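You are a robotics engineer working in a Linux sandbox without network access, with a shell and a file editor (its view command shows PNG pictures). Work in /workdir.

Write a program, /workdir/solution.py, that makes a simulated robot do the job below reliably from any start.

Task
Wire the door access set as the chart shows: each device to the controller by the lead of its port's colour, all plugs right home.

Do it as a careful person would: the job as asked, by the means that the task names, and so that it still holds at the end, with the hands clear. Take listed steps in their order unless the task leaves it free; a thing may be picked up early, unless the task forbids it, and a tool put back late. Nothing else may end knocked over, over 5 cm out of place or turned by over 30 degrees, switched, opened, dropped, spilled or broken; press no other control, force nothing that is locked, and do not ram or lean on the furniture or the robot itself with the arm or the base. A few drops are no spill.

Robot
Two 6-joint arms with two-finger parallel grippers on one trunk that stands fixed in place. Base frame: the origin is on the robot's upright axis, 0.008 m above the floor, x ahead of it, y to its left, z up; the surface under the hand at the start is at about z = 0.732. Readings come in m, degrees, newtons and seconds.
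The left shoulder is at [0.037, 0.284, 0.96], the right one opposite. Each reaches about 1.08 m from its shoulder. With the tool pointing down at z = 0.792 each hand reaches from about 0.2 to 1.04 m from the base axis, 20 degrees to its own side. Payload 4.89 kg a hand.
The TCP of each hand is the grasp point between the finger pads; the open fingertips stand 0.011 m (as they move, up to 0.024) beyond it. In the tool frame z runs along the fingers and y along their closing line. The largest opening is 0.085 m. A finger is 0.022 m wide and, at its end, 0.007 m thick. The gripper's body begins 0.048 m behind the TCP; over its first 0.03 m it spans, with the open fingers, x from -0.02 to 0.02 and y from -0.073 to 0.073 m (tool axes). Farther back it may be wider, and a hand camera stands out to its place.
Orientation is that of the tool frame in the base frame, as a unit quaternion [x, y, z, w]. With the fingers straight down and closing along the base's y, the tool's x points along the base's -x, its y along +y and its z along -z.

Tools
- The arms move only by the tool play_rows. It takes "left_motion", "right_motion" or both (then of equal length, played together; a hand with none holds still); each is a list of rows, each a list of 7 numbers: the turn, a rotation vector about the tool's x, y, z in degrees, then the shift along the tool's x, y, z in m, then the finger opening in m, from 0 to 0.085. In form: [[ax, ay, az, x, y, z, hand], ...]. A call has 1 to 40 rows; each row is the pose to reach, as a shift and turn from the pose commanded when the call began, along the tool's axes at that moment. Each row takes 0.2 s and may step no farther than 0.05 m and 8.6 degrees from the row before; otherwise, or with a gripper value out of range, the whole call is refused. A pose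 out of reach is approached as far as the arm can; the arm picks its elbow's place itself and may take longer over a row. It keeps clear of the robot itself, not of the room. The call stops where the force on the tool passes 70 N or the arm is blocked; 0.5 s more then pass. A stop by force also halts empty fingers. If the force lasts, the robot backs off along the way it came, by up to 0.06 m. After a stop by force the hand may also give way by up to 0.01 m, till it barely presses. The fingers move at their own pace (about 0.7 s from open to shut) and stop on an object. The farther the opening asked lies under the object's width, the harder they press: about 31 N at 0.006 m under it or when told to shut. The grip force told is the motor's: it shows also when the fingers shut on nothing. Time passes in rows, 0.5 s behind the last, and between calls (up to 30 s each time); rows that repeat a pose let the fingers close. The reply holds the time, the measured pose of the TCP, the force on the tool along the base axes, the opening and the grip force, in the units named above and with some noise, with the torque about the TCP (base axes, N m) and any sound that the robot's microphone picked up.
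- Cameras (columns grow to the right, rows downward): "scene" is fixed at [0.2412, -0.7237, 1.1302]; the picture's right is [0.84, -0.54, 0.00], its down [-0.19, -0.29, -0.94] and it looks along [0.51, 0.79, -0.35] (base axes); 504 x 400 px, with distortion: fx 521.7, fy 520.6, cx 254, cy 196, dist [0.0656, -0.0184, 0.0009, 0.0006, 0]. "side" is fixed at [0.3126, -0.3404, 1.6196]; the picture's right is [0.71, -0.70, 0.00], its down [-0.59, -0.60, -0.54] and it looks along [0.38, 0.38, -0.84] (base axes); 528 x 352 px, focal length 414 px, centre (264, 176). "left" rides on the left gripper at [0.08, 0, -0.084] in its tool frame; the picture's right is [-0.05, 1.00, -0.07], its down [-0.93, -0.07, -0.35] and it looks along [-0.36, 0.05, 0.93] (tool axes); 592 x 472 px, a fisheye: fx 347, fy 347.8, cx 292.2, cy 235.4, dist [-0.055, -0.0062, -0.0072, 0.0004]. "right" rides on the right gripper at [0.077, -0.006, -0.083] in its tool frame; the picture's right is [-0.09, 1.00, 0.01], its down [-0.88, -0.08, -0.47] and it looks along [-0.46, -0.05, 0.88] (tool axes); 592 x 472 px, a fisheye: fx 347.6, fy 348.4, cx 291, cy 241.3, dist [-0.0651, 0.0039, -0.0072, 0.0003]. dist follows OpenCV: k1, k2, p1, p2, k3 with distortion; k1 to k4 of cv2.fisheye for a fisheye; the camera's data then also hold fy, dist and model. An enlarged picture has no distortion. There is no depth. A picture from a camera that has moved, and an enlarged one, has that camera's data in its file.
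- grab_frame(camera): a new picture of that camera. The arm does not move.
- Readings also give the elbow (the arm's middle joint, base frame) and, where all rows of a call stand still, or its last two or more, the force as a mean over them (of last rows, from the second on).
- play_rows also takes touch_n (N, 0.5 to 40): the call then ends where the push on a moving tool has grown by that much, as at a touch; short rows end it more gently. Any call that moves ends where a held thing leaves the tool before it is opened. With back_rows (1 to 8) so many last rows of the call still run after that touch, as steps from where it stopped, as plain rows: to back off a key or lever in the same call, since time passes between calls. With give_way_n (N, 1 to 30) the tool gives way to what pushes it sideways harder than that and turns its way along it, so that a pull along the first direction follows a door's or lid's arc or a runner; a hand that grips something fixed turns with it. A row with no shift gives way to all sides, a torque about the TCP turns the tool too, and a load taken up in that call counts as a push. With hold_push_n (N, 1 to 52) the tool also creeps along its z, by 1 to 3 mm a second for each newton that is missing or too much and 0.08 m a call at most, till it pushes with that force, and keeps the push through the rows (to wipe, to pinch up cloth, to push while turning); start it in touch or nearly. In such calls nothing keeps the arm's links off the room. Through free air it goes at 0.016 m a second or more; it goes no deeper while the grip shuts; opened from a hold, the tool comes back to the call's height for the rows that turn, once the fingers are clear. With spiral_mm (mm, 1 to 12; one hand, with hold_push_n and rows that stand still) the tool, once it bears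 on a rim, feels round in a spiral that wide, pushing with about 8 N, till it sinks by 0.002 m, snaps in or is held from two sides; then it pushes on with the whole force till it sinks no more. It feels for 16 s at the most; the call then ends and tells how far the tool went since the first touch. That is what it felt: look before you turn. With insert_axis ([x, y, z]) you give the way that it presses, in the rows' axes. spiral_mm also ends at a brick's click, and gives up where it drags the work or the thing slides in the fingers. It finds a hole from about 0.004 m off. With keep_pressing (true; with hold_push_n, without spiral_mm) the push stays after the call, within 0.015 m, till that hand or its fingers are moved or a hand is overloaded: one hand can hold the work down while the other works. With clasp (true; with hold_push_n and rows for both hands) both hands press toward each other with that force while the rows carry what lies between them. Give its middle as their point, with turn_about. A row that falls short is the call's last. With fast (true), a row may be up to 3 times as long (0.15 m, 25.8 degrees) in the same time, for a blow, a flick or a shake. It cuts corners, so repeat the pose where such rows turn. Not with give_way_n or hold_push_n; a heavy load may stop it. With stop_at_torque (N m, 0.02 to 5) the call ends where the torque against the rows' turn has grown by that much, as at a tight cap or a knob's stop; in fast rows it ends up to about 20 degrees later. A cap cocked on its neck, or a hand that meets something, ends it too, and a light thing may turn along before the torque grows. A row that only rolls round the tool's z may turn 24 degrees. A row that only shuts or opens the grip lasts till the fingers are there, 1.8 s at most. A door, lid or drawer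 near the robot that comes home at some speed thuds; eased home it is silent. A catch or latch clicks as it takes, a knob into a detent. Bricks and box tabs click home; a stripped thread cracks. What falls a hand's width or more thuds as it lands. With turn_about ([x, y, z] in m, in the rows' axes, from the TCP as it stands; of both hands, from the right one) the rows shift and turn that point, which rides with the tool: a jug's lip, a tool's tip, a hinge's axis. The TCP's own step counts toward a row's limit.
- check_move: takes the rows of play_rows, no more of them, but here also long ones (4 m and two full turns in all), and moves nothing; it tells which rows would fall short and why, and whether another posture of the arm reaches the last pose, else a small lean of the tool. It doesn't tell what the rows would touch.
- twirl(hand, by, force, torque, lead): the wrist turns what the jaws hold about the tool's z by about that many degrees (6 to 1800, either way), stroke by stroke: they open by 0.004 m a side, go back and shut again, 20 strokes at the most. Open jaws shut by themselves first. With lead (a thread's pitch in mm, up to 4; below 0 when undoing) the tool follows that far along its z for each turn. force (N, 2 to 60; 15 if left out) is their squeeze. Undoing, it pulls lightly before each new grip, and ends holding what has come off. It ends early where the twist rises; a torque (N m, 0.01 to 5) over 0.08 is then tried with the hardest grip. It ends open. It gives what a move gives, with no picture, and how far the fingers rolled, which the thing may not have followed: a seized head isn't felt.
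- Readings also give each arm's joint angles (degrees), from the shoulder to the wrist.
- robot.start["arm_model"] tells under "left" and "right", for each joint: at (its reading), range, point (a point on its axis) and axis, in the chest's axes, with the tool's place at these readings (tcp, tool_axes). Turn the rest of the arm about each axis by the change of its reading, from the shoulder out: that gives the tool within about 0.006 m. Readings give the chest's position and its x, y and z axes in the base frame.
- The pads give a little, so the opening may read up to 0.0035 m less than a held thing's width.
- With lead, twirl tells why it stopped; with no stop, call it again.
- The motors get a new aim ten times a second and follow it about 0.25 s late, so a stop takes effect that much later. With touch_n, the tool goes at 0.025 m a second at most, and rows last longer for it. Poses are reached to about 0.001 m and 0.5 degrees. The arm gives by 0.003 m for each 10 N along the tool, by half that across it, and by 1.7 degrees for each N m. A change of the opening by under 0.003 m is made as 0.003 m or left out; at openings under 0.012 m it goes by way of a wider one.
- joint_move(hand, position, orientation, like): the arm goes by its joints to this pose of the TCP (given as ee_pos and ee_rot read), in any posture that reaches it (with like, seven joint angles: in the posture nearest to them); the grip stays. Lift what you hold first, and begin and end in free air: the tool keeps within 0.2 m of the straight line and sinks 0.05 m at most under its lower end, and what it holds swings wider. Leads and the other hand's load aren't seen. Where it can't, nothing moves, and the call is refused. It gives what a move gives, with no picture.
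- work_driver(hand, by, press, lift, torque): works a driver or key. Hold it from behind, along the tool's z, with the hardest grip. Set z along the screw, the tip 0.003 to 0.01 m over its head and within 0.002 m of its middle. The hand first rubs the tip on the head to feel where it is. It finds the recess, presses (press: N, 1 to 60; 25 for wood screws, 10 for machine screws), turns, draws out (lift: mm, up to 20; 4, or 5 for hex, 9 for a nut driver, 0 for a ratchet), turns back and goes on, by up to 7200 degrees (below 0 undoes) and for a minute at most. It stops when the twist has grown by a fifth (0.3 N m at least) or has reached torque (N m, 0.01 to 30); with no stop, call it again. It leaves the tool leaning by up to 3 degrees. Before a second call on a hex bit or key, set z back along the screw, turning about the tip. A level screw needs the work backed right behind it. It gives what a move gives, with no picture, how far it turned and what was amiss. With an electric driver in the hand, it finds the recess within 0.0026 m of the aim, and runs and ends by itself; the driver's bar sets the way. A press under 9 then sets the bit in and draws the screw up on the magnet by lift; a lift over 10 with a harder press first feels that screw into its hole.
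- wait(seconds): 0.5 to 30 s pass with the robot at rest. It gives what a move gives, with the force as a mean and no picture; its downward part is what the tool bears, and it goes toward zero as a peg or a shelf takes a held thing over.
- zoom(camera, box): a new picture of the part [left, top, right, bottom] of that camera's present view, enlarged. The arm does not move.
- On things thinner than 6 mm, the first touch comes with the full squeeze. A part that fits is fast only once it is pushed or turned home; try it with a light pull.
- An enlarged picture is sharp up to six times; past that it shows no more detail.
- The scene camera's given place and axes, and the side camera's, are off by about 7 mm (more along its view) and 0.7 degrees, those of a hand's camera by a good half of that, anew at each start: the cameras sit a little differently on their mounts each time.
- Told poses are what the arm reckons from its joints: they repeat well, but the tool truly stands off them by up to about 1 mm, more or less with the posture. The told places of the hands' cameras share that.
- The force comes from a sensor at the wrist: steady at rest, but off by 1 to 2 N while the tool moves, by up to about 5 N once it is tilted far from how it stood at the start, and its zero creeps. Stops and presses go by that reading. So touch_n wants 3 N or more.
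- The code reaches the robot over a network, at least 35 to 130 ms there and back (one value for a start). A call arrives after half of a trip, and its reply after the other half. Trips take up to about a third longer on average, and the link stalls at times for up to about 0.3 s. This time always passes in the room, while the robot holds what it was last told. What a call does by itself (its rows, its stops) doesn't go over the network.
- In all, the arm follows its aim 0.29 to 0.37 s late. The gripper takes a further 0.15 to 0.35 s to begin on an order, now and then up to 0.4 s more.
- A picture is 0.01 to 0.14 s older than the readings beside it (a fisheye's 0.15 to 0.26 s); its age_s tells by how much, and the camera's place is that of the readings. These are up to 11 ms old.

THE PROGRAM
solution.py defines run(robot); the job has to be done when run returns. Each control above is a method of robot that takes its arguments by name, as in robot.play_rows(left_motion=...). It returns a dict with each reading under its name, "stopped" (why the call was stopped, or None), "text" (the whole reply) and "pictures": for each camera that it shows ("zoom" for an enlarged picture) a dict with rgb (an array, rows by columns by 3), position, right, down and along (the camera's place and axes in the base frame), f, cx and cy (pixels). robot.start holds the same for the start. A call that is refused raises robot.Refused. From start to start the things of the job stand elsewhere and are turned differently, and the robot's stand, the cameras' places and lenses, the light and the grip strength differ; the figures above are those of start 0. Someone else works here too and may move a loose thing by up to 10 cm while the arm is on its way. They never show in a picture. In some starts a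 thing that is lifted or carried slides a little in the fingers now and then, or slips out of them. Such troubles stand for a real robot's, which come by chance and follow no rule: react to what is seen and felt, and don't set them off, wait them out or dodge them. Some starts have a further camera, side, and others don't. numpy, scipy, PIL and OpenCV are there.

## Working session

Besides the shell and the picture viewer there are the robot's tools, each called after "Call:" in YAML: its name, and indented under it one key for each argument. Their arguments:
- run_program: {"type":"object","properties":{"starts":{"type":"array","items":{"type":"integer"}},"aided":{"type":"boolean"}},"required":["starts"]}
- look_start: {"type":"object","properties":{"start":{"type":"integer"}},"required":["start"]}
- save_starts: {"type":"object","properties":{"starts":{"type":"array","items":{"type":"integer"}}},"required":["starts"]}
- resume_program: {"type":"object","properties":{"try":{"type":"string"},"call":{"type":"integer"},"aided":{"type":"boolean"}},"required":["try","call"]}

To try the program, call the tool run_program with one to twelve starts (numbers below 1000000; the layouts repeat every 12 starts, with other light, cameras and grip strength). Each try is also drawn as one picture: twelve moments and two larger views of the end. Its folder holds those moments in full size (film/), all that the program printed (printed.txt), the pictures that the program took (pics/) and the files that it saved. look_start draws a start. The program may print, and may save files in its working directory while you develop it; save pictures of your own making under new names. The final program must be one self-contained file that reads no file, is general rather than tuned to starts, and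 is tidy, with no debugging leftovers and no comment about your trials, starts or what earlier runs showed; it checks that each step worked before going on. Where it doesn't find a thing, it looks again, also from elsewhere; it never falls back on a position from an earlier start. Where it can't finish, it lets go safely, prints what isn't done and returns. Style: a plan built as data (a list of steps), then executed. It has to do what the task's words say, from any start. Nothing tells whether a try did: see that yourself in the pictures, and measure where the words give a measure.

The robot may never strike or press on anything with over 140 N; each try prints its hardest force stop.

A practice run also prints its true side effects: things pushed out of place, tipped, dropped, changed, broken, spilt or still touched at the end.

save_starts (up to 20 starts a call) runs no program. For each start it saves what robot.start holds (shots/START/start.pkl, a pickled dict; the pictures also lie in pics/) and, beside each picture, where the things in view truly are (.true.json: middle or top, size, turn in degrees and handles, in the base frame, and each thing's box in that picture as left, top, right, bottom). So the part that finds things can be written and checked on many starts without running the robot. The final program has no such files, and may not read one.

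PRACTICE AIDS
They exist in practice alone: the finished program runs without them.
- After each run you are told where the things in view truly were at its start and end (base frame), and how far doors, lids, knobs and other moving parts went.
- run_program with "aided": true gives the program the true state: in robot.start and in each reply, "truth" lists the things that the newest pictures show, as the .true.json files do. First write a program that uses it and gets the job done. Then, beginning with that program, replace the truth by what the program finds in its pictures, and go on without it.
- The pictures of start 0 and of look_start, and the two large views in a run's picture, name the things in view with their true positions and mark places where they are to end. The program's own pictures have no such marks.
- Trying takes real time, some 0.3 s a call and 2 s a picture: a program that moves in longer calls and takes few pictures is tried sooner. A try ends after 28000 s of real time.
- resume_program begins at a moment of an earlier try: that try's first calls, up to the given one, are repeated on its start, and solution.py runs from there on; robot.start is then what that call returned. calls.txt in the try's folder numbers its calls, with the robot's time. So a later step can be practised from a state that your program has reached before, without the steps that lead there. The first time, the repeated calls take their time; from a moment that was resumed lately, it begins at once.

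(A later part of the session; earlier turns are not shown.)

```bash
cd /workdir && cat build.sh && wc -l src/*.py && cat src/a_base.py
```

```text
cat src/[a-y]_*.py dbg.py > core.py
cat src/[a-y]_*.py | grep -v '# DEV$' > final.py
cp core.py solution.py
  158 src/a_base.py
  222 src/b_ports.py
  273 src/c_plugs.py
  145 src/d_arm.py
  233 src/e_site.py
  148 src/f_order.py
  715 src/g_job.py
 1894 total
"""Wires the door access set: every lead joins the two ports of its colour.

The hand cameras find and measure the ports and the loose plugs. Each plug is picked up, measured
again in the fingers and pushed in until it has snapped and meets its stop; at the end every port is
looked at once more. Lengths are in metres, angles in radians and forces in newtons.
"""
import contextlib
import functools
import itertools
import random
from collections import Counter
from dataclasses import dataclass, field, replace

import cv2
import numpy as np
from scipy import ndimage
from scipy.optimize import least_squares, linear_sum_assignment
from scipy.spatial import ConvexHull
from scipy.spatial.transform import Rotation

HANDS = ("left", "right")
SIDE = {"left": 1.0, "right": -1.0}
HUES = {"red": -1.0, "orange": 22.0, "yellow": 47.0, "green": 132.0, "blue": 218.0}     # degrees
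UP = np.array([0.0, 0.0, 1.0])
FINGER_HALF = 0.011         # half a finger's width
FINGER_THICKNESS = 0.0075
FINGER_TIP = 0.0238         # how far the tips of nearly shut fingers stand beyond the TCP


# ---------------------------------------------------------------- geometry

def turn(vector):
    """Rotation matrix of a rotation vector in radians."""
    return cv2.Rodrigues(np.asarray(vector, float))[0]


def heading(yaw):
    """Axes (ahead, left, up) of a level thing that is turned by yaw radians."""
    return turn([0.0, 0.0, yaw])


def tool_axes(yaw, lean):
    """Tool axes with a level closing line and the fingers leaning ahead from straight down."""
    return heading(yaw) @ turn([0.0, -lean, 0.0]) @ np.diag([-1.0, 1.0, -1.0])


def yaw_of(direction):
    return float(np.arctan2(direction[1], direction[0]))


def wrap(angle, full=2 * np.pi):
    return (angle + full / 2) % full - full / 2


def unit(vector):
    return vector / (np.linalg.norm(vector, axis=-1, keepdims=True) + 1e-12)


@dataclass
class Pose:
    at: np.ndarray
    axes: np.ndarray

    def __mul__(self, other):
        return Pose(self.at + self.axes @ other.at, self.axes @ other.axes)

    def inverse(self):
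        return Pose(-self.axes.T @ self.at, self.axes.T)

    def out(self, points):
        """Points of this frame in the frame around it."""
        return np.asarray(points, float) @ self.axes.T + self.at

    def into(self, points):
        return (np.asarray(points, float) - self.at) @ self.axes

    def shifted(self, shift):
        return Pose(self.at + np.asarray(shift, float), self.axes)

    def angle_to(self, other):
        return float(Rotation.from_matrix(self.axes.T @ other.axes).magnitude())

    @property
    def yaw(self):
        return yaw_of(self.axes[:, 0])

    @property
    def roll(self):
        return float(np.arctan2(self.axes[2, 1], self.axes[2, 2]))

    def nudged(self, change):
        """The pose after a shift and a turn (six numbers) along its own axes."""
        return self * Pose(np.asarray(change[:3], float), turn(change[3:6]))

    def rolled(self, angle):
        return self.nudged([0, 0, 0, angle, 0, 0])


class View:
    """One picture with the model of its camera."""

    def __init__(self, picture, hand, fix=np.zeros(6), kind=None):
        self.rgb = np.ascontiguousarray(picture["rgb"])
        self.hand, self.kind = hand, kind
        axes = np.column_stack([picture["right"], picture["down"], picture["along"]])
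        self.told = Pose(np.array(picture["position"], float), Rotation.from_matrix(axes).as_matrix())
        self.pose = self.told.nudged(fix)
        self.focal = np.array([picture["f"], picture.get("fy", picture["f"])], float)
        self.centre = np.array([picture["cx"], picture["cy"]], float) - 0.5
        self.fisheye = np.array(picture["dist"], float) if picture.get("model") == "fisheye" else None

    def _bend(self, angle):
        return np.polyval(np.r_[self.fisheye[::-1], 1.0], angle * angle)

    def pixels_of_local(self, local):
        if self.fisheye is None:
            flat = local[..., :2] / np.maximum(local[..., 2:], 1e-4)
        else:
            radius = np.hypot(local[..., 0], local[..., 1]) + 1e-12
            angle = np.minimum(np.arctan2(radius, local[..., 2]), 1.3)
            flat = local[..., :2] * (angle * self._bend(angle) / radius)[..., None]
        return flat * self.focal + self.centre

    def pixels(self, points):
        return self.pixels_of_local(self.pose.into(points))

    def local_rays(self, pixels):
        flat = (np.asarray(pixels, float) - self.centre) / self.focal
        if self.fisheye is not None:
            radius = np.linalg.norm(flat, axis=-1) + 1e-12
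            angle = radius
            for _ in range(10):
                angle = np.minimum(radius / self._bend(angle), 1.3)
            flat = flat * (np.tan(angle) / radius)[..., None]
        return unit(np.concatenate([flat, np.ones_like(flat[..., :1])], -1))

    def rays(self, pixels):
        return self.local_rays(pixels) @ self.pose.axes.T

    def on_level(self, pixels, z):
        rays = self.rays(pixels)
        return self.pose.at + rays * ((z - self.pose.at[2]) / np.minimum(rays[..., 2:], -1e-3))

    def inside(self, pixels, margin=2):
        rows, columns = self.rgb.shape[:2]
        return np.all((pixels >= margin) & (pixels <= np.array([columns, rows]) - 1 - margin), axis=-1)

    def sample(self, points, image=None):
        """The picture's values at a grid of points in the room, and which of them it covers."""
        pixels = self.pixels(points).astype(np.float32)
        image = self.rgb if image is None else image
        values = cv2.remap(image, pixels, None, cv2.INTER_LINEAR, borderMode=cv2.BORDER_REPLICATE)
        return values, self.inside(pixels)


def hue_of(rgb):
    return float(cv2.cvtColor(np.float32(rgb).reshape(1, 1, 3), cv2.COLOR_RGB2HSV)[0, 0, 0])
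```

```bash
cd /workdir && cat src/g_job.py
```

```text
# ---------------------------------------------------------------- the job

LEANS = (0.2, 0.28, 0.36, 0.44, 0.52)       # of the fingers, for plugging in
BACKWARD_LEANS = (0.0, -0.2, -0.4)          # for moving a plug that cannot be gripped otherwise
STEEPEST_LEAN = 0.56        # at which the hand's camera still clears the table
SPARE_REACH = 0.015         # kept short of the stretched arm
WORST_GRIP = 12.0           # cost from which a grip is not tried
HOVER = 0.045               # height of the last look at a plug before it is gripped
LIFT = 0.055                # height at which a plug is carried
STAND_OFF = 0.021           # gap between a plug's body and its port before it is pushed in
ARM_GIVE = 0.00015          # how much more the arm gives per newton along the tool than across it
STOP_PUSH = 22.0            # the least with which a plug is pressed against its stop once it has snapped in
MOST_PUSH = 55.0
SNUG = 0.0006               # a plug that is seen to stand out farther is pressed again
MOST_MOVES = 30
SEARCH_HEIGHT = 0.775       # at which the cameras aim while searching, a little over the table

# Rounds of places from which to search for the ports: left y, right y (both outwards), x, z.
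SEARCHES = (((0.04, 0.28, 0.74, 0.9), (0.16, 0.16, 0.74, 0.93), (0.28, 0.04, 0.74, 0.9)),
            ((0.38, 0.1, 0.76, 0.9), (0.22, 0.22, 0.76, 0.88), (0.1, 0.38, 0.76, 0.9)),
            ((0.0, 0.33, 0.7, 0.92), (0.19, 0.19, 0.7, 0.9), (0.33, 0.0, 0.7, 0.92)))
# Views for measuring the ports: place in the row for the left and the right hand, yaw, lean, distance, roll.
PORT_VIEWS = ((0.5, 6, 0.0, 0.45, 0.2, 0.0), (0, 4, 0.0, 0.45, 0.2, 0.0),
              (0.5, 8.5, 0.5, 0.6, 0.2, 0.0), (1.5, 7.5, 0.0, 0.5, 0.22, 0.4),
              (1, 8, 0.0, 0.2, 0.24, 0.0), (1.5, 7.5, 0.0, 0.5, 0.22, -0.4),
              (1, 8, -0.5, 0.6, 0.22, 0.0), (1.5, 7.5, 0.0, 0.8, 0.27, 0.0),
              (5, 9, 0.0, 0.45, 0.2, 0.0), (3, 8.5, 0.0, 0.45, 0.2, 0.0))
# Places from which to look for loose plugs: distance before the board, left y, right y (both outwards), height.
LOOKOUTS = ((0.17, 0.19, 0.19, 0.33), (0.27, 0.3, 0.05, 0.3), (0.27, 0.05, 0.3, 0.3),
            (0.2, 0.42, 0.42, 0.36), (0.1, 0.16, 0.16, 0.28))


class Trouble(Exception):
    """A step did not work."""


class Snag(Trouble):
    """A lead holds the hand back."""


@dataclass
class Move:
    """One plug's way to its port, or to a better place on the table."""
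    plug: Plug
    port: Port
    cable: np.ndarray = None    # points along its cable
    aside: Pose = None       # where it is to be laid to make room for another lead
    to_port: bool = True
    arm: Arm = None
    grip: Grip = None
    tip_covered: bool = False
    held: Pose = None        # the plug's pose in the tool frame
    twist: float = 0.0       # how far its body is rolled from that pose
    shots: list = field(default_factory=list)


class Job:
    """What is known of the set so far, and all that the arms do to it."""

    def __init__(self, robot):
        self.robot = robot
        self.arms = [Arm(robot, hand) for hand in HANDS]
        self.palettes = {}
        self.searches, self.sightings = itertools.cycle(SEARCHES), []
        self.ports, self.board = [], None
        self.maps, self.loose = [], []
        self.planner, self.order = None, []
        self.failures, self.laid, self.moves_left = Counter(), Counter(), MOST_MOVES
        self.held_back = False

    # ------------------------------------------------------------ looking

    @staticmethod
    def parking(arm):
        return Pose(np.array([0.6, 0.45 * SIDE[arm.hand], 1.0]), tool_axes(0.0, 0.1))

    def travel(self, targets):
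        """Takes the empty hands to poses in free air; by feel, if something has held one of them back."""
        if self.held_back and self.board:
            for arm in self.arms:
                self.rise(arm, 0.15)
        self.held_back = together(targets, **({"touch_n": 12} if self.held_back else {})) is not None

    def bring(self, arm, pose):
        """Takes one hand to a pose in free air and the other one out of its way."""
        self.travel({other: pose if other is arm else self.parking(other) for other in self.arms})
        if np.linalg.norm(arm.pose.at - pose.at) > 0.03:
            raise Trouble(f"the {arm.hand} hand did not get there")

    def view_from_above(self, arm, pose, slant, radius, behind=0.0):
        choices = [arm.viewpoint(pose.at, yaw, lean, 0.2, max(slant, lean - 0.05) - lean)
                   for yaw in (np.clip(pose.yaw, -1.4, 1.4), 0.0) for lean in (0.0, 0.1, 0.2, 0.3, 0.4)]
        self.bring(arm, max(choices, key=lambda choice: min(arm.spare_reach(choice), SPARE_REACH)))
        return arm.look_at(pose.out([-behind, 0, 0]), radius)

    def shot(self, view, colour):
        return self.palettes[view.kind].shot(view, colour)

    def find_ports(self):
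        """Searches the table's far side for the ports, each time from other places."""
        for *sideways, x, z in next(self.searches):
            self.travel({arm: Pose(np.array([x, y * SIDE[arm.hand], z]), tool_axes(0.0, 0.6))
                         for arm, y in zip(self.arms, sideways)})
            for arm in self.arms:
                middle = np.array([x + 0.14, arm.pose.at[1], SEARCH_HEIGHT])
                self.sightings += spot_frames(arm.look_at(middle, 0.17), Pose(middle, np.eye(3)))
        self.ports = ports_from(self.sightings)
        if not self.ports:
            raise Trouble("the ten ports were not found")

    def measure_ports(self):
        """Measures the ports' frames from many sides, which also shows how the cameras sit on the hands."""
        measures = []

        def measure(arm, middle):
            view = arm.look_at(middle, 0.085)
            for index, port in enumerate(self.ports):
                corners = frame_corners(view, port.pose, 0.014) if view.inside(view.pixels(port.pose.at), 20) else None
                if corners is not None:
                    measures.append((view, index, corners))

        facing = self.ports[0].pose.yaw
        for *indices, yaw, lean, distance, roll in PORT_VIEWS:
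            middles = {arm: (self.ports[int(index)].pose.at + self.ports[int(index + 0.5)].pose.at) / 2
                       for arm, index in zip(self.arms, indices)}
            self.travel({arm: arm.viewpoint(middle, facing + yaw, lean, distance, 0.35, roll)
                         for arm, middle in middles.items()})
            for arm, middle in middles.items():
                measure(arm, middle)
        for index, port in enumerate(self.ports):
            arm = self.arms[int(port.pose.at[1] < 0)]
            for yaw in (0.3, -0.3, 0.0):
                if sum(seen == index for _, seen, _ in measures) < 2:
                    self.bring(arm, arm.viewpoint(port.pose.at, facing + yaw, 0.6, 0.2, 0.35))
                    measure(arm, port.pose.at)
            if not any(seen == index for _, seen, _ in measures):
                raise Trouble(f"the {port.name} could not be measured")
        self.ports, fixes, scale, misfit = adjust(self.ports, measures)
        if misfit > 0.0005:
            raise Trouble("the views of the ports do not agree")
        for arm in self.arms:
            arm.fix = fixes[arm.hand]
        self.board = Board(self.ports, scale)
        note("ports", f"n {len(measures)} scale {scale:.3f} mis {misfit * 1e3:.3f}", ports=[(p.colour, p.on_controller, p.pose.at, p.pose.axes) for p in self.ports], fixes=fixes, scale=scale)  # DEV

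    def take_lookout(self, lookout):
        """Brings both cameras over the table; gives the spots at which they look."""
        before, *sideways, height = lookout
        spots = [np.array([self.board.pose.at[0], y * SIDE[arm.hand], self.board.table]) for arm, y in zip(self.arms, sideways)]
        spots = {arm: spot + [self.board.distance(spot) - before, 0, 0] for arm, spot in zip(self.arms, spots)}
        self.travel({arm: arm.viewpoint(spot, 0.0, -0.1, height, 0.1) for arm, spot in spots.items()})
        return spots

    def table_grid(self, right=-0.66, left=0.66):
        x = self.board.pose.at[0]
        return level_grid((x - 0.36, right), (x + 0.1, left), self.board.table + self.board.half[2], 0.001)

    def learn_colours(self):
        """Learns how the leads look in each kind of picture."""
        spots, grid = self.take_lookout(LOOKOUTS[0]), self.table_grid()
        on_table = abs(self.board.distance(grid) - 0.145) < 0.125
        views = [view for arm in self.arms for view in (arm.look(), arm.look_at(spots[arm], 0.25))]
        for kind in {view.kind for view in views}:
            samples = [view.sample(grid) for view in views if view.kind == kind]
            self.palettes[kind] = Palette()
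            self.palettes[kind].learn(np.vstack([rgb * (seen & on_table)[..., None] for rgb, seen in samples]))
        note("palettes", " | ".join(k + " " + " ".join(f"{p.hues[c]:.0f}/{100 * p.saturations[c]:.0f}" for c in HUES) for k, p in self.palettes.items()), palettes={k: (p.hues, p.saturations) for k, p in self.palettes.items()})  # DEV

    def look_over(self, lookout):
        """Adds the maps that both hands' cameras give from one pair of places."""
        seam = np.mean([spot[1] for spot in self.take_lookout(lookout).values()])
        note("survey", filled=[p.filled for p in self.ports], table=self.board.table)  # DEV
        for arm, grid in zip(self.arms, (self.table_grid(right=seam - 0.16), self.table_grid(left=seam + 0.16))):
            view = arm.look()
            self.maps.append(Map(view, self.palettes[view.kind], self.board, grid))

    def survey(self):
        """Finds the loose plugs, from more places as long as some are not clearly seen."""
        self.maps, found = [], {colour: [] for colour in HUES if self.board.empty_ports(colour)}
        for index, lookout in enumerate(LOOKOUTS):
            self.look_over(lookout)
            self.loose = []
            for colour, plugs in found.items():
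                plugs += [plug for ground in self.maps[-2:] for plug in ground.loose_plugs(colour)]
                self.loose += distinct(plugs)[:len(self.board.empty_ports(colour))]
            note("loose", " ".join(f"{p.colour[0]}{p.quality:.2f}" for p in self.loose) + (" MISSING" if len(self.loose) < sum(not p.filled for p in self.ports) else ""), plugs=[(p.colour, p.pose.at, p.pose.yaw) for p in self.loose])  # DEV
            clear = sum(plug.quality > 0.7 for plug in self.loose)
            if clear == sum(not port.filled for port in self.ports) or (clear and index >= 2):
                return

    def inspect(self, port):
        """Looks whether a plug sticks in the port and is right home; gives it as seen."""
        seat = self.board.seat(port)
        shots = [self.shot(self.view_from_above(self.arms[int(port.pose.at[1] < 0)], seat, 0.15, 0.035), port.colour)]
        fits = [fit_plug(shots, Plug(port.colour, seat.nudged([-gap, 0, 0, roll, 0, 0])),
                         [0.003, 0.001, 0.0004, 0.1, 0.02, 0.04], self.board.scale,
                         usable=lambda places, normals: normals @ seat.axes[:, 0] < 0.2)
                for gap in (0.0, 0.004, 0.008) for roll in (0.0, np.pi / 4, np.pi / 2)]
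        seen = max(fits, key=lambda fit: fit.quality)
        port.filled = seen.quality > 0.4 or (port.filled and overlap(shots, seat, self.board.scale) > 0.2)
        if seen.quality > 0.6 or not port.filled:
            port.seated = port.filled and seat.into(seen.pose.at)[0] > (-0.002 if port.seated else -SNUG)
        note("inspect", f"{port.name} seated {port.seated} q {seen.quality:.2f} {mm(seat.into(seen.pose.at))}", index=self.ports.index(port))  # DEV
        return seen

    # ------------------------------------------------------------ choosing

    def map_at(self, point):
        return min(self.maps, key=lambda ground: np.linalg.norm((ground.view.pose.at - point)[:2])
                   - ground.values(ground.seen, point[None])[0])

    def others(self, plug):
        return [other for other in self.loose if np.linalg.norm((other.pose.at - plug.pose.at)[:2]) > 0.012]

    @staticmethod
    def strain(arm, lean, poses):
        """By how much holding a plug at these poses is beyond the arm's easy reach."""
        spare = min(arm.spare_reach(tips_at(pose.at + height * UP, pose.yaw, lean))
                    for pose in poses for height in (-0.007, LIFT))
        return max(0.0, SPARE_REACH - spare, max(-pose.at[1] * SIDE[arm.hand] for pose in poses) - 0.24)

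    def arm_for(self, *poses):
        """The arm that reaches a plug at all these poses, or else at the first."""
        return min(self.arms, key=lambda arm: (min(self.strain(arm, lean, poses[:1]) for lean in LEANS + BACKWARD_LEANS),
                                               min(self.strain(arm, lean, poses) for lean in LEANS) > 0,
                                               max(-pose.at[1] * SIDE[arm.hand] for pose in poses)))

    def moves_of(self, colour):
        """The loose plugs of a lead with their ports, so that its two ends do not cross."""
        ports = self.board.empty_ports(colour)
        plugs = sorted((plug for plug in self.loose if plug.colour == colour),
                       key=lambda plug: -plug.pose.out([-0.04, 0, 0])[1])
        if len(plugs) == 1:
            ports.sort(key=lambda port: np.linalg.norm(port.pose.at - plugs[0].pose.at))
        return [Move(plug, port) for plug, port in zip(plugs, ports)]

    def end_of(self, port):
        return port.colour, self.board.ports_of(port.colour).index(port)

    def trace_lead(self, colour, moves):
        """The lead as it lies, and where each colour is seen on it; a plug out of sight is taken to lie before its port."""
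        board, ports = self.board, self.board.ports_of(colour)
        seats = [board.flat(board.seat(port).at) for port in ports]
        ends, yaws = [seat - 0.12 * (not port.filled) for seat, port in zip(seats, ports)], [0.0, 0.0]
        own = {end: move for (lead, end), move in moves.items() if lead == colour}
        for end, move in own.items():
            outward = (0.8, -0.8)[end]
            ends[end], yaws[end] = board.flat(move.plug.pose.at), outward + wrap(move.plug.pose.yaw - board.pose.yaw - outward)
        lead = Lead(seats, ends, yaws)
        points, shown = self.map_at(board.points(lead.line.mean(), 0.0)).trace(colour, lead.course(board))
        lead.line = board.flat(points[::len(points) // len(LINKS)])
        for end, move in own.items():
            move.cable = points[::(1, -1)[end]][:230]
        return lead, {name: board.flat(points[where]) for name, where in shown.items()}

    def difficulty(self, move):
        """What speaks against making this move now."""
        ground, colour = self.map_at(move.plug.pose.at), move.port.colour
        grips = rated(body_grips(move.plug, self.board), ground, ground.obstacles(move.plug, move.cable, self.others(move.plug)))
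        return (0.3 * min(8.0, *(grip.cost for grip in grips)) + 2.0 * max(0, self.failures[move.port] - 2)
< truncated lines 263-422 >
...ean))
        back = max(0.0, 0.055 - self.board.distance((lifted * move.held).at))
        self.take_along(move, drawn, lifted, lifted.shifted(-back * self.board.pose.axes[:, 0]))

    # ------------------------------------------------------------ laying a plug down

    def lying_at(self, place):
        return Pose(self.board.points(place, self.board.half[2]), self.board.pose.axes)

    def free_place(self, move):
        """The place in reach at which the held plug is best left for now, rather on the way to its port."""
        def cost(place):
            return (self.planner.cost([(*self.end_of(move.port), place), *self.order])
                    + 6 * abs(place - self.board.flat(move.port.pose.at) + 0.14)
                    + 300 * self.strain(move.arm, move.grip.lean, [self.lying_at(place)]))

        return self.lying_at(min(PLACES, key=cost))

    def set_down(self, move, place, height):
        above = place.shifted(height * UP) * move.held.inverse()
        self.take_along(move, above)
        move.arm.go(above.shifted(-height * UP), step=0.005, touch_n=5)

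    def draw_out(self, move):
        """Pulls the plug by its cable to where it lies free."""
        now, board = move.arm.pose * move.held, self.board
        away = unit((move.grip.place.at - now.at) * [1, 1, 0])
        others = [lead for colour, lead in self.planner.leads.items() if colour != move.plug.colour]
        pulls = [length * heading(angle) @ away for length in (0.04, 0.06, 0.08, 0.1) for angle in np.linspace(-1, 1, 9)]
        pull = min(pulls, key=lambda pull: (sum(lead.hindrance(board.flat(now.at + pull), True) for lead in others)
                                            + 30 * np.linalg.norm(pull - 0.05 * away)
                                            + 100 * max(0.0, abs(board.distance(now.at + pull) - 0.14) - 0.065)))
        note("drawout", f"by {mm(pull)}")  # DEV
        self.take_along(move, move.arm.aim.shifted(0.004 * UP + 0.03 * away))
        self.set_down(move, now.shifted(pull), 0.01)

    def lay_out(self, move):
        """Lays the lifted plug where it is free and points at the board; one with a flat tip on its broad face."""
        place = move.aside or self.free_place(move)
        self.laid[self.end_of(move.port)] += 1
        note("layout", f"at {np.round(self.board.flat(place.at), 3)}")  # DEV
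        if move.plug.colour in FLAT_TIPS:
            tilt = -np.clip(move.twist, -0.95, 0.95)
            place = place.shifted(0.015 * abs(tilt) * UP).rolled(tilt)
        self.set_down(move, place, self.board.table + self.board.half[2] + LIFT - place.at[2])

    def put_away(self, move, snagged):
        """Gets a plug that is still held back onto the table: to a free place, or else to where it came from."""
        arm = move.arm
        if not snagged:
            with contextlib.suppress(Trouble):
                self.take_along(move, self.over_port(move) * move.held.inverse())
                return self.lay_out(move)
        height = max(0.0, arm.pose.at[2] - move.grip.tool.at[2])
        arm.go(backed(move.grip.tool, height), step=0.02, touch_n=15)
        arm.go(backed(arm.aim, -height), step=0.005, touch_n=5)

    def rise(self, arm, height):
        """Draws the fingertips up to that height over the table, and out of a cable that hangs on them."""
        for attempt in range(6):
            rise = self.board.table + height + FINGER_TIP - arm.pose.at[2]
            if rise < 0.002 or not arm.go(backed(arm.aim, rise / -arm.aim.axes[2, 2]), step=0.015, touch_n=7):
                return
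            note("HOOKED", f"F {arm.force}")  # DEV
            slack = unit(arm.force) + 0.5 * (-1) ** attempt * arm.aim.axes[:, 1] * (attempt > 0)
            arm.go(arm.aim.shifted(slack * [0.02, 0.02, 0.01]), step=0.005, touch_n=10)
            arm.go(arm.aim, width=0.035, rest=1)
        self.held_back = True

    def let_go(self, move, height):
        """Opens the fingers and draws the hand up."""
        arm = move.arm
        arm.aim = arm.pose
        if arm.asked_width == 0.0:
            arm.go(arm.aim, width=arm.width + (0.008 if move.port.filled else 0.015), rest=1)
            arm.aim = arm.pose
        self.rise(arm, height)

    # ------------------------------------------------------------ plugging in

    def before_port(self, move, gap, height=0.0):
        """Pose of the plug with its body that far from the port's face and that much above the hole."""
        return self.board.seat(move.port).nudged([-gap, 0.0, height, 0, 0, 0])

    def over_port(self, move):
        return self.before_port(move, 0.035, LIFT + self.board.half[2] - PORT_HEIGHT)

    def showing_pose(self, move):
        """Pose before the port at which the camera sees the plug's front edge against the bare face."""
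        sight = move.held.into(move.arm.mount.at) - self.board.half * [1, 0, 1]
        return self.before_port(move, STAND_OFF, STAND_OFF * sight[2] / -sight[0] - self.board.half[2] + 0.002)

    def can_insert(self, move):
        """Whether the plug, as it sits in the fingers, can be pushed home."""
        home = self.board.seat(move.port) * move.held.inverse()
        lean = np.arcsin(home.axes[:, 2] @ move.port.pose.axes[:, 0])
        return ((abs(move.twist) < 0.1 or move.plug.colour not in FLAT_TIPS) and 0.05 < lean < 0.65
                and move.arm.spare_reach(home) > 0.008 and self.finger_room(move) > 0.001)

    def finger_room(self, move):
        """The space between the fingers and the device when the plug is home."""
        corner = move.held.into([-FINGER_HALF, 0.0, FINGER_TIP])
        return self.board.half[0] - corner[0]

    def carry(self, move):
        self.take_along(move, *(pose * move.held.inverse() for pose in (self.over_port(move), self.showing_pose(move))))

    def check_hold(self, move, play=0.002, good=0.6):
        """Measures how the plug sits in the fingers now; play is how far it may have slid lengthwise."""
        arm = move.arm
        expected = Plug(move.plug.colour, arm.pose * move.held.rolled(move.twist))
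        shot = self.shot(arm.look_at(expected.pose.at, 0.03), expected.colour)
        seen = fit_held_plug(shot, expected, arm.pose, self.board.scale, play, good)
        note("hold", f"q {seen.quality:.2f} by {mm(expected.pose.into(seen.pose.at))} {eul(expected.pose.axes.T @ seen.pose.axes)}", held=(move.held.at, move.held.axes), colour=expected.colour)  # DEV
        if seen.quality > 0.5:
            body = arm.pose.inverse() * seen.pose
            move.twist = np.arctan2(-body.axes[1, 2], body.axes[1, 1])
            move.held = body.rolled(-move.twist)
        tipped = abs(seen.pose.axes[2, 0] - expected.pose.axes[2, 0]) > 0.09
        if seen.quality <= 0.5 or tipped or not self.can_insert(move):
            raise Trouble("the plug has shifted in the fingers")

    def push(self, move):
        """Pushes along the port's axis in short steps until the plug is home, bears on the rim or sticks.

        A plug snaps in a little short of its stop, so the push goes on until the force has grown again.
        Gives the gap that is then left between the plug's body and the device.
        """
        arm, port = move.arm, move.port
        home, axis = self.board.seat(port) * move.held.inverse(), port.pose.axes[:, 0]
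        fingers = home.axes[:, 2]
        yielding = ARM_GIVE * (fingers - axis * (fingers @ axis)) * (fingers @ axis)
        start, unloaded = arm.aim, arm.force
        travel = force = gap = 0.0
        at_stop = STOP_PUSH
        trace = []  # DEV
        while travel < 0.04:
            travel += 0.0035 if force < 10 else 0.002
            stopped = arm.go(start.shifted(travel * axis + force * yielding), step=0.002)
            force, gap = (unloaded - arm.force) @ axis, (home.at - arm.pose.at) @ axis
            trace.append(f"{gap * 1e3:.1f}:{force:.0f}" + "!" * arm.heard("snap"))  # DEV
            if arm.heard("snap") and gap < 0.005:
                port.filled = port.seated = True
                at_stop = max(at_stop, force + 9.0)
            if port.seated and (force > at_stop or gap < -0.003):
                break
            limit = MOST_PUSH if gap < TIP_LENGTH[port.colour] * self.board.scale - 0.003 else 16.0
            if stopped or force > limit or gap < 0.001 - self.finger_room(move):
                break
        note("push", " ".join(trace) + f" side {np.round(((arm.force - unloaded) @ port.pose.axes)[1:], 0)} {'' if port.seated else 'NOSNAP'}")  # DEV
        arm.go(Pose(arm.pose.at - 0.0005 * axis, arm.aim.axes), step=0.004)
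        return gap

    def insert(self, move):
        """Pushes the plug in, feels for the hole if the tip bears on its rim, and looks again if that fails too."""
        arm, port = move.arm, move.port
        axis, tip = port.pose.axes[:, 0], TIP_LENGTH[port.colour] * self.board.scale
        for attempt in range(3):
            entry = self.before_port(move, tip + 0.003) * move.held.inverse()
            arm.aim = arm.pose
            if not arm.go(self.before_port(move, STAND_OFF) * move.held.inverse(), entry, step=0.004, touch_n=10):
                arm.settle(entry)
            gap = self.push(move)
            in_mouth = tip - 0.004 < gap < tip - 0.0015
            if in_mouth or (attempt and gap > tip - 0.004):
                arm.go(arm.aim.shifted(-0.002 * axis), step=0.002)
                arm.play([arm.aim] * 5, hold_push_n=10, spiral_mm=2.5 if in_mouth else 4,
                         insert_axis=(arm.aim.axes.T @ axis).tolist())
                port.filled = port.seated = arm.heard("snap")
                arm.aim = arm.pose
                note("SPIRAL", f"{mm((arm.pose.at - entry.at) @ port.pose.axes)}")  # DEV
                gap = self.push(move)
            if port.seated:
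                return
            arm.go(arm.aim.shifted((gap - STAND_OFF) * axis), step=0.002)
            if gap < tip - 0.004:
                raise Trouble("the plug did not snap home")
            on_face = gap > tip - 0.0015
            move.held = move.held.nudged([on_face * (gap - tip + 0.0005), 0, 0, 0, 0, 0])
            self.take_along(move, self.showing_pose(move) * move.held.inverse())
            self.check_hold(move, play=0.0003 if on_face else 0.002, good=0.82)
        raise Trouble("the tip did not find the hole")

    # ------------------------------------------------------------ the steps of the plan

    def remaining_steps(self, move):
        """What follows once the plug is held."""
        if move.grip.kind == "cable":
            return [self.draw_out]
        return [self.lift, self.carry, self.check_hold, self.insert] if move.to_port else [self.lift, self.lay_out]

    def make(self, move):
        """Makes one move; if a part of it fails, the plug is laid down for another try."""
        smooth = False
        try:
            for step in (self.examine, self.approach, self.pick):
                step(move)
            for step in self.remaining_steps(move):
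                step(move)
            smooth = move.grip.kind == "body" and move.grip.cost < 2.0
            if not move.to_port:
                self.failures[move.port, move.grip.kind] += 0.4
        except (Trouble, self.robot.Refused) as trouble:
            print(f"{move.port.name}: {trouble}")
            note("TROUBLE", str(trouble))  # DEV
            self.failures[move.port] += 1
            if move.grip is None:
                return
            snagged = isinstance(trouble, Snag)
            for kind in ("body", "sweep") if snagged and move.grip.kind != "cable" else (move.grip.kind,):
                self.failures[move.port, kind] += 2.0 if snagged else 1.0 if move.held is None else 0.3
            if move.held is not None:
                self.put_away(move, snagged)
        self.let_go(move, 0.08 if smooth else 0.15)

    def wire(self):
        """Plugs in all loose plugs, one after the other."""
        while self.moves_left and not all(port.filled for port in self.ports):
            self.moves_left -= 1
            self.survey()
            if not self.loose:
                print("No loose plug is in sight.")
                return
            self.make(self.choose())

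    def press_home(self, port, plug):
        """Grips a plug that sticks part way in its port and pushes it home."""
        arm = self.arm_for(plug.pose, self.board.seat(port))
        lean = min(LEANS, key=lambda lean: self.strain(arm, lean, [plug.pose]))
        place = Pose(plug.pose.at, port.pose.axes).nudged([-0.002, 0, -self.board.half[2], 0, 0, 0])
        move = Move(plug, port, arm=arm, grip=Grip("body", place, 0.024, 0.0, lean=lean))
        try:
            self.bring(arm, backed(move.grip.tool, 0.06))
            arm.go(backed(move.grip.tool, 0.04), width=move.grip.opening, rest=3)
            self.pick(move)
            self.push(move)
        except (Trouble, self.robot.Refused) as trouble:
            print(f"{port.name}: {trouble}")
        self.let_go(move, 0.15)

    def check_all(self):
        """Looks at every port and presses home the plugs that are not."""
        for port in self.ports:
            plug = self.inspect(port)
            proud = plug.quality > 0.6 and self.board.seat(port).into(plug.pose.at)[0] < -SNUG
            if port.filled and (proud or not port.seated):
                self.press_home(port, plug)
                self.inspect(port)
        if self.undone():
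            raise Trouble("not every plug is home")

    def withdraw(self):
        """Opens both hands and takes them well clear of the set."""
        self.travel({arm: self.parking(arm) for arm in self.arms})
        if self.held_back:
            raise Trouble("a hand was stopped on its way")

    def undone(self):
        return [port.name for port in self.ports if not port.seated] if self.ports else ["all ports"]


@dataclass
class Step:
    name: str
    actions: tuple           # each raises Trouble if it did not work
    tries: int
    always: bool = False     # also after a step that failed


PLAN = [Step("locate the ports", (Job.find_ports, Job.measure_ports), tries=4),
        Step("learn the leads' colours", (Job.learn_colours,), tries=2),
        Step("wire the set", (Job.wire, Job.check_all), tries=3),
        Step("clear the hands", (Job.withdraw,), tries=2, always=True)]


def carry_out(step, job):
    for _ in range(step.tries):
        try:
            for action in step.actions:
                action(job)
            return True
        except (Trouble, job.robot.Refused) as trouble:
            print(f"{step.name}: {trouble}")
    return False


def run(robot):
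    robot = Spy(robot)  # DEV
    job, on_track = Job(robot), True
    for step in PLAN:
        if on_track or step.always:
            on_track = carry_out(step, job)
    save_log()  # DEV
    print("Not done: " + ", ".join(job.undone()) if job.undone() else "All ten plugs are home.")
```

```bash
cd /workdir && sed -n 255,425p src/g_job.py
```

```text
            move.cable = points[::(1, -1)[end]][:230]
        return lead, {name: board.flat(points[where]) for name, where in shown.items()}

    def difficulty(self, move):
        """What speaks against making this move now."""
        ground, colour = self.map_at(move.plug.pose.at), move.port.colour
        grips = rated(body_grips(move.plug, self.board), ground, ground.obstacles(move.plug, move.cable, self.others(move.plug)))
        return (0.3 * min(8.0, *(grip.cost for grip in grips)) + 2.0 * max(0, self.failures[move.port] - 2)
                + 8.0 * (len(self.moves_of(colour)) < len(self.board.empty_ports(colour)))
                + 20.0 * max(0.0, 0.75 - move.plug.quality))

    def choose(self):
        """The next move, from the best order for all that is still to do."""
        def surcharge(order):
            return difficulties[order[0][:2]] + sum(self.laid[move[:2]] for move in order if move[2] is not None)

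        moves = {self.end_of(move.port): move for colour in HUES for move in self.moves_of(colour)}
        leads, covers = zip(*(self.trace_lead(colour, moves) for colour in HUES))
        self.planner = Planner(dict(zip(HUES, leads)), dict(zip(HUES, covers)))
        difficulties = {end: self.difficulty(move) for end, move in moves.items()}
        order = [move for move in self.order if move[:2] in moves]
        self.order = self.planner.search([(*end, None) for end in moves if (*end, None) not in order] + order, surcharge)
        note("order", f"{self.planner.cost(self.order):.1f} " + " ".join(m[0][0].upper() + "dc"[moves[m[:2]].port.on_controller] + ("" if m[2] is None else f"({-m[2].real:.2f},{m[2].imag:.2f})") for m in self.order) + " |" + "".join(f" {a[0]}{b[0]}:{int(o[a])},{int(o[b])}" for a, b in itertools.combinations(HUES, 2) for o, u in [self.planner.layers(a, b)] if (o[a] or o[b]) and any(e[0] in (a, b) for e in moves)))  # DEV
        colour, end, place = self.order[0]
        move = moves[colour, end]
        if place is not None:
            move.aside, move.to_port = self.lying_at(self.order.pop(0)[2]), False
        move.arm = self.arm_for(move.plug.pose, move.aside or self.board.seat(move.port))
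        note("choose", f"{move.port.name} {move.arm.hand} to_port {move.to_port} at {np.round(self.board.flat(move.plug.pose.at), 3)} yaw {np.degrees(move.plug.pose.yaw):.0f} first {difficulties[colour, end]:.1f}")  # DEV
        return move

    # ------------------------------------------------------------ picking up

    def view_from_side(self, move):
        arm, plug = move.arm, move.plug

        def drawback(pose):
            eye = (pose * arm.mount).at
            return (max(0.0, SPARE_REACH - arm.spare_reach(pose)) + max(0.0, -self.board.distance(pose.at) - 0.02)
                    + 0.02 * self.board.is_hit_by(plug.pose.at + np.linspace(0.05, 0.35, 15)[:, None] * (eye - plug.pose.at))
                    - 0.01 * pose.at[1] * SIDE[arm.hand])

        arm.go(min((arm.aim.shifted(side * 0.12 * heading(plug.pose.yaw)[:, 1]) for side in (1, -1)), key=drawback), rest=3)
        return arm.look_at(plug.pose.at + 0.006 * UP, 0.042)

    def examine(self, move):
        """Measures the plug from above and from one side, and settles how to grip it."""
        rough, board, others = move.plug, self.board, self.others(move.plug)
        ground = self.map_at(move.cable.mean(0))
        grips = rated(cable_grips(rough, move.cable, ground), ground, ground.obstacles(rough, move.cable, others))
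        view = self.view_from_above(move.arm, rough.pose, 0.2, 0.085)
        grid = Pose(rough.pose.at, heading(rough.pose.yaw)).out(level_grid((-0.09, -0.08), (0.07, 0.08), 0.0, 0.0007))
        ground = Map(view, self.palettes[view.kind], board, grid)
        near = [seen for seen in ground.loose_plugs(rough.colour) if np.linalg.norm(seen.pose.at - rough.pose.at) < 0.025]
        plug = max(near + [replace(rough, quality=rough.quality * 0.7)],
                   key=lambda seen: seen.quality - 8 * np.linalg.norm(seen.pose.at - rough.pose.at))
        move.shots = [self.shot(view, plug.colour)]
        move.plug = fit_plug(move.shots, plug, [0.003, 0.003, 0.0003, 0.01, 0.01, 0.1], board.scale)
        move.shots.append(self.shot(self.view_from_side(move), plug.colour))
        move.plug = plug = fit_loose_plug(move.shots, move.plug, board.scale)
        note("examine", f"q {plug.quality:.2f} z {mm(plug.pose.at[2] - board.half[2] - board.table)} ypr {eul(plug.pose.axes)}")  # DEV
        if plug.quality >= 0.3:
            obstacles = ground.obstacles(plug, move.cable, others)
            nose = ground.covered(plug.pose.out(BOX * [0.014, 0.009, 0.004] + [0.018, 0, 0]))
            move.tip_covered = (obstacles[0] & nose).sum() * ground.step ** 2 > 1e-5
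            grips += rated(body_grips(plug, board), ground, obstacles)
        elif not self.failures[move.port]:
            raise Trouble("the plug is not where it was seen")
        self.settle_grip(move, grips)

    def settle_grip(self, move, grips):
        """Takes the cheapest grip that the arm reaches and for which the gripper has room."""
        goal = move.aside or self.board.seat(move.port)
        whole_way = [lean for lean in LEANS if not self.strain(move.arm, lean, [move.plug.pose, goal])]
        extras = {lean: 1.5 * abs(lean - LEANS[0]) + 2.0 * (lean not in whole_way) for lean in LEANS + BACKWARD_LEANS}
        nose_up = np.arcsin(move.plug.pose.axes[2, 0])
        for grip, lean in sorted(itertools.product(grips, extras), key=lambda choice: (
                choice[0].cost + extras[choice[1]] + 2.5 * self.failures[move.port, choice[0].kind])):
            grip = replace(grip, lean=min(lean + nose_up * (nose_up > 0.06), STEEPEST_LEAN))
            if grip.cost < WORST_GRIP and grip.fits(self.board) and self.strain(move.arm, grip.lean, [grip.place]) < 0.01:
                move.grip = grip
                move.to_port = move.to_port and grip.kind != "cable" and lean in whole_way
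                note("grip", f"{grip.kind} cost {grip.cost:.1f} at {mm(move.plug.pose.into(grip.place.at))} open {mm(grip.opening)} lean {grip.lean:.2f} entry {mm(grip.entry)} tip {move.tip_covered} to_port {move.to_port}")  # DEV
                return
        raise Trouble("there is no room to grip the plug")

    def centre_on_cable(self, move):
        """Shifts a grip sideways onto the cable as it is seen from close by."""
        view, mask = self.shot(move.arm.look_at(move.grip.place.at, 0.032), move.plug.colour)
        grid = level_grid((-0.008, -0.015), (0.008, 0.015), 0.002, 0.0005)
        shares = ndimage.gaussian_filter1d((view.sample(move.grip.place.out(grid), mask)[0] > 0.5).mean(0), 2)
        note("centre", f"share {shares.max():.2f} by {mm(grid[0, shares.argmax(), 1])}")  # DEV
        if shares.max() < 0.3:
            raise Trouble("the cable does not lie as it did")
        move.grip.place = move.grip.place.nudged([0, grid[0, shares.argmax(), 1], 0, 0, 0, 0])

    def approach(self, move):
        """Hovers over the plug and measures it once more, from close by."""
        arm, grip, board = move.arm, move.grip, self.board
        hover = backed(grip.tool, HOVER / np.cos(grip.lean))
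        if arm.go(backed(hover, 0.04), hover, width=max(grip.opening, 0.024), step=0.025, rest=3):
            raise Trouble("the way to the plug is blocked")
        if grip.kind == "cable":
            return self.centre_on_cable(move)
        move.shots.append(self.shot(arm.look_at(move.plug.pose.at, 0.032), move.plug.colour))
        plug = fit_plug(move.shots, move.plug, [0.002, 0.002, 0.002, 0.1, 0.1, 0.1], board.scale)
        note("approach", f"q {plug.quality:.2f} moved {mm(move.plug.pose.into(plug.pose.at))} z {mm(plug.pose.at[2] - board.half[2] - board.table)} ypr {eul(plug.pose.axes)}")  # DEV
        if overlap(move.shots[-1:], plug.pose, board.scale) < 0.3:
            raise Trouble("the plug does not lie as it did")
        bottom = plug.pose.at[2] - board.half[2]
        if abs(bottom - board.table) < 0.0015 and abs(plug.pose.axes[2, :2]).max() < 0.035:
            board.table_heights.append(bottom)
            flat = Pose(np.r_[plug.pose.at[:2], board.table + board.half[2]], heading(plug.pose.yaw))
            plug = fit_plug(move.shots, Plug(plug.colour, flat), [0.002, 0.002, 1e-5, 1e-4, 1e-4, 0.05], board.scale,
                            (0.0015, 0.0007))
        grip.place = board.footing(plug) * board.footing(move.plug).inverse() * grip.place
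        move.plug = plug

    def pick(self, move):
        """Feels down to the plug, shuts the fingers and tells from their opening what they hold."""
        arm, grip = move.arm, move.grip
        arm.aim = arm.pose
        if grip.kind == "sweep":
            arm.go(backed(grip.sweep[0], HOVER - 0.012), width=0.0, step=0.015, rest=3)
            if arm.go(*grip.sweep, step=0.004, touch_n=6):
                raise Trouble("the cable over the plug does not give way")
            arm.go(arm.aim, width=grip.opening, rest=1)
        arm.go(grip.tool, width=grip.opening, step=0.004, touch_n=5)
        note("down", f"off {mm(arm.pose.at - grip.tool.at)} F {arm.force} w {mm(arm.width)}")  # DEV
        if arm.pose.at[2] - grip.tool.at[2] > 0.0075:
            raise Trouble("the fingers met something beside the plug")
        arm.go(arm.aim, width=0.0, rest=1)
        held = arm.pose.inverse() * move.plug.pose
        note("shut", f"w {mm(arm.width)} F {arm.force} held {mm(held.at)} grip {arm.reply[arm.hand + '_grasp_force']}")  # DEV
        if grip.kind == "cable":
            if not 0.001 < arm.width < 2 * BOOT_RADIUS + 0.001:
                raise Trouble("the cable is not between the fingers")
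            move.held = held
            return
        _, wide, high = 2 * self.board.half
        if not high - 0.002 < arm.width < (np.hypot(wide, high) if abs(move.plug.cant) > 0.25 else wide + 0.0015):
            raise Trouble("the fingers do not hold the plug alone")
        ahead = unit(held.axes[:, 0] * [1, 0, 1])
        move.held = Pose(held.at * [1, 0, 1], np.column_stack([ahead, [0, 1, 0], np.cross(ahead, [0, 1, 0])]))
        if arm.width < (wide + high) / 2 - 0.0003:
            move.twist = np.pi / 2 * (-1) ** self.moves_left
        elif arm.width > wide + 0.0015:
            move.twist = wrap(move.plug.pose.roll, np.pi) - grip.cant
        move.to_port = move.to_port and self.can_insert(move)

    @staticmethod
    def take_along(move, *tool_poses):
        """Carries what is held through these poses, feeling for a snagged lead."""
        arm, width = move.arm, move.arm.width
        stopped = arm.go(*tool_poses, step=0.02, touch_n=10)
        note("carry", f"w {mm(arm.width)} F {arm.force} {(stopped or '')[:60]}")  # DEV
        if arm.width < 0.7 * width - 0.001:
            move.held = None
            raise Trouble("the plug slipped out of the fingers")
        if stopped:
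            raise Snag("the lead is caught")

    def lift(self, move):
        """Lifts the plug over the plugs that stick in their ports, first drawing its tip from under a cable."""
        arm = move.arm
        drawn = arm.aim.shifted(0.003 * UP - 0.025 * move.tip_covered * move.grip.place.axes[:, 0])
        rise = max(0.015, self.board.table + self.board.half[2] + LIFT - (drawn * move.held).at[2])
        lifted = backed(drawn, rise / np.cos(move.grip.lean))
        back = max(0.0, 0.055 - self.board.distance((lifted * move.held).at))
        self.take_along(move, drawn, lifted, lifted.shifted(-back * self.board.pose.axes[:, 0]))
```

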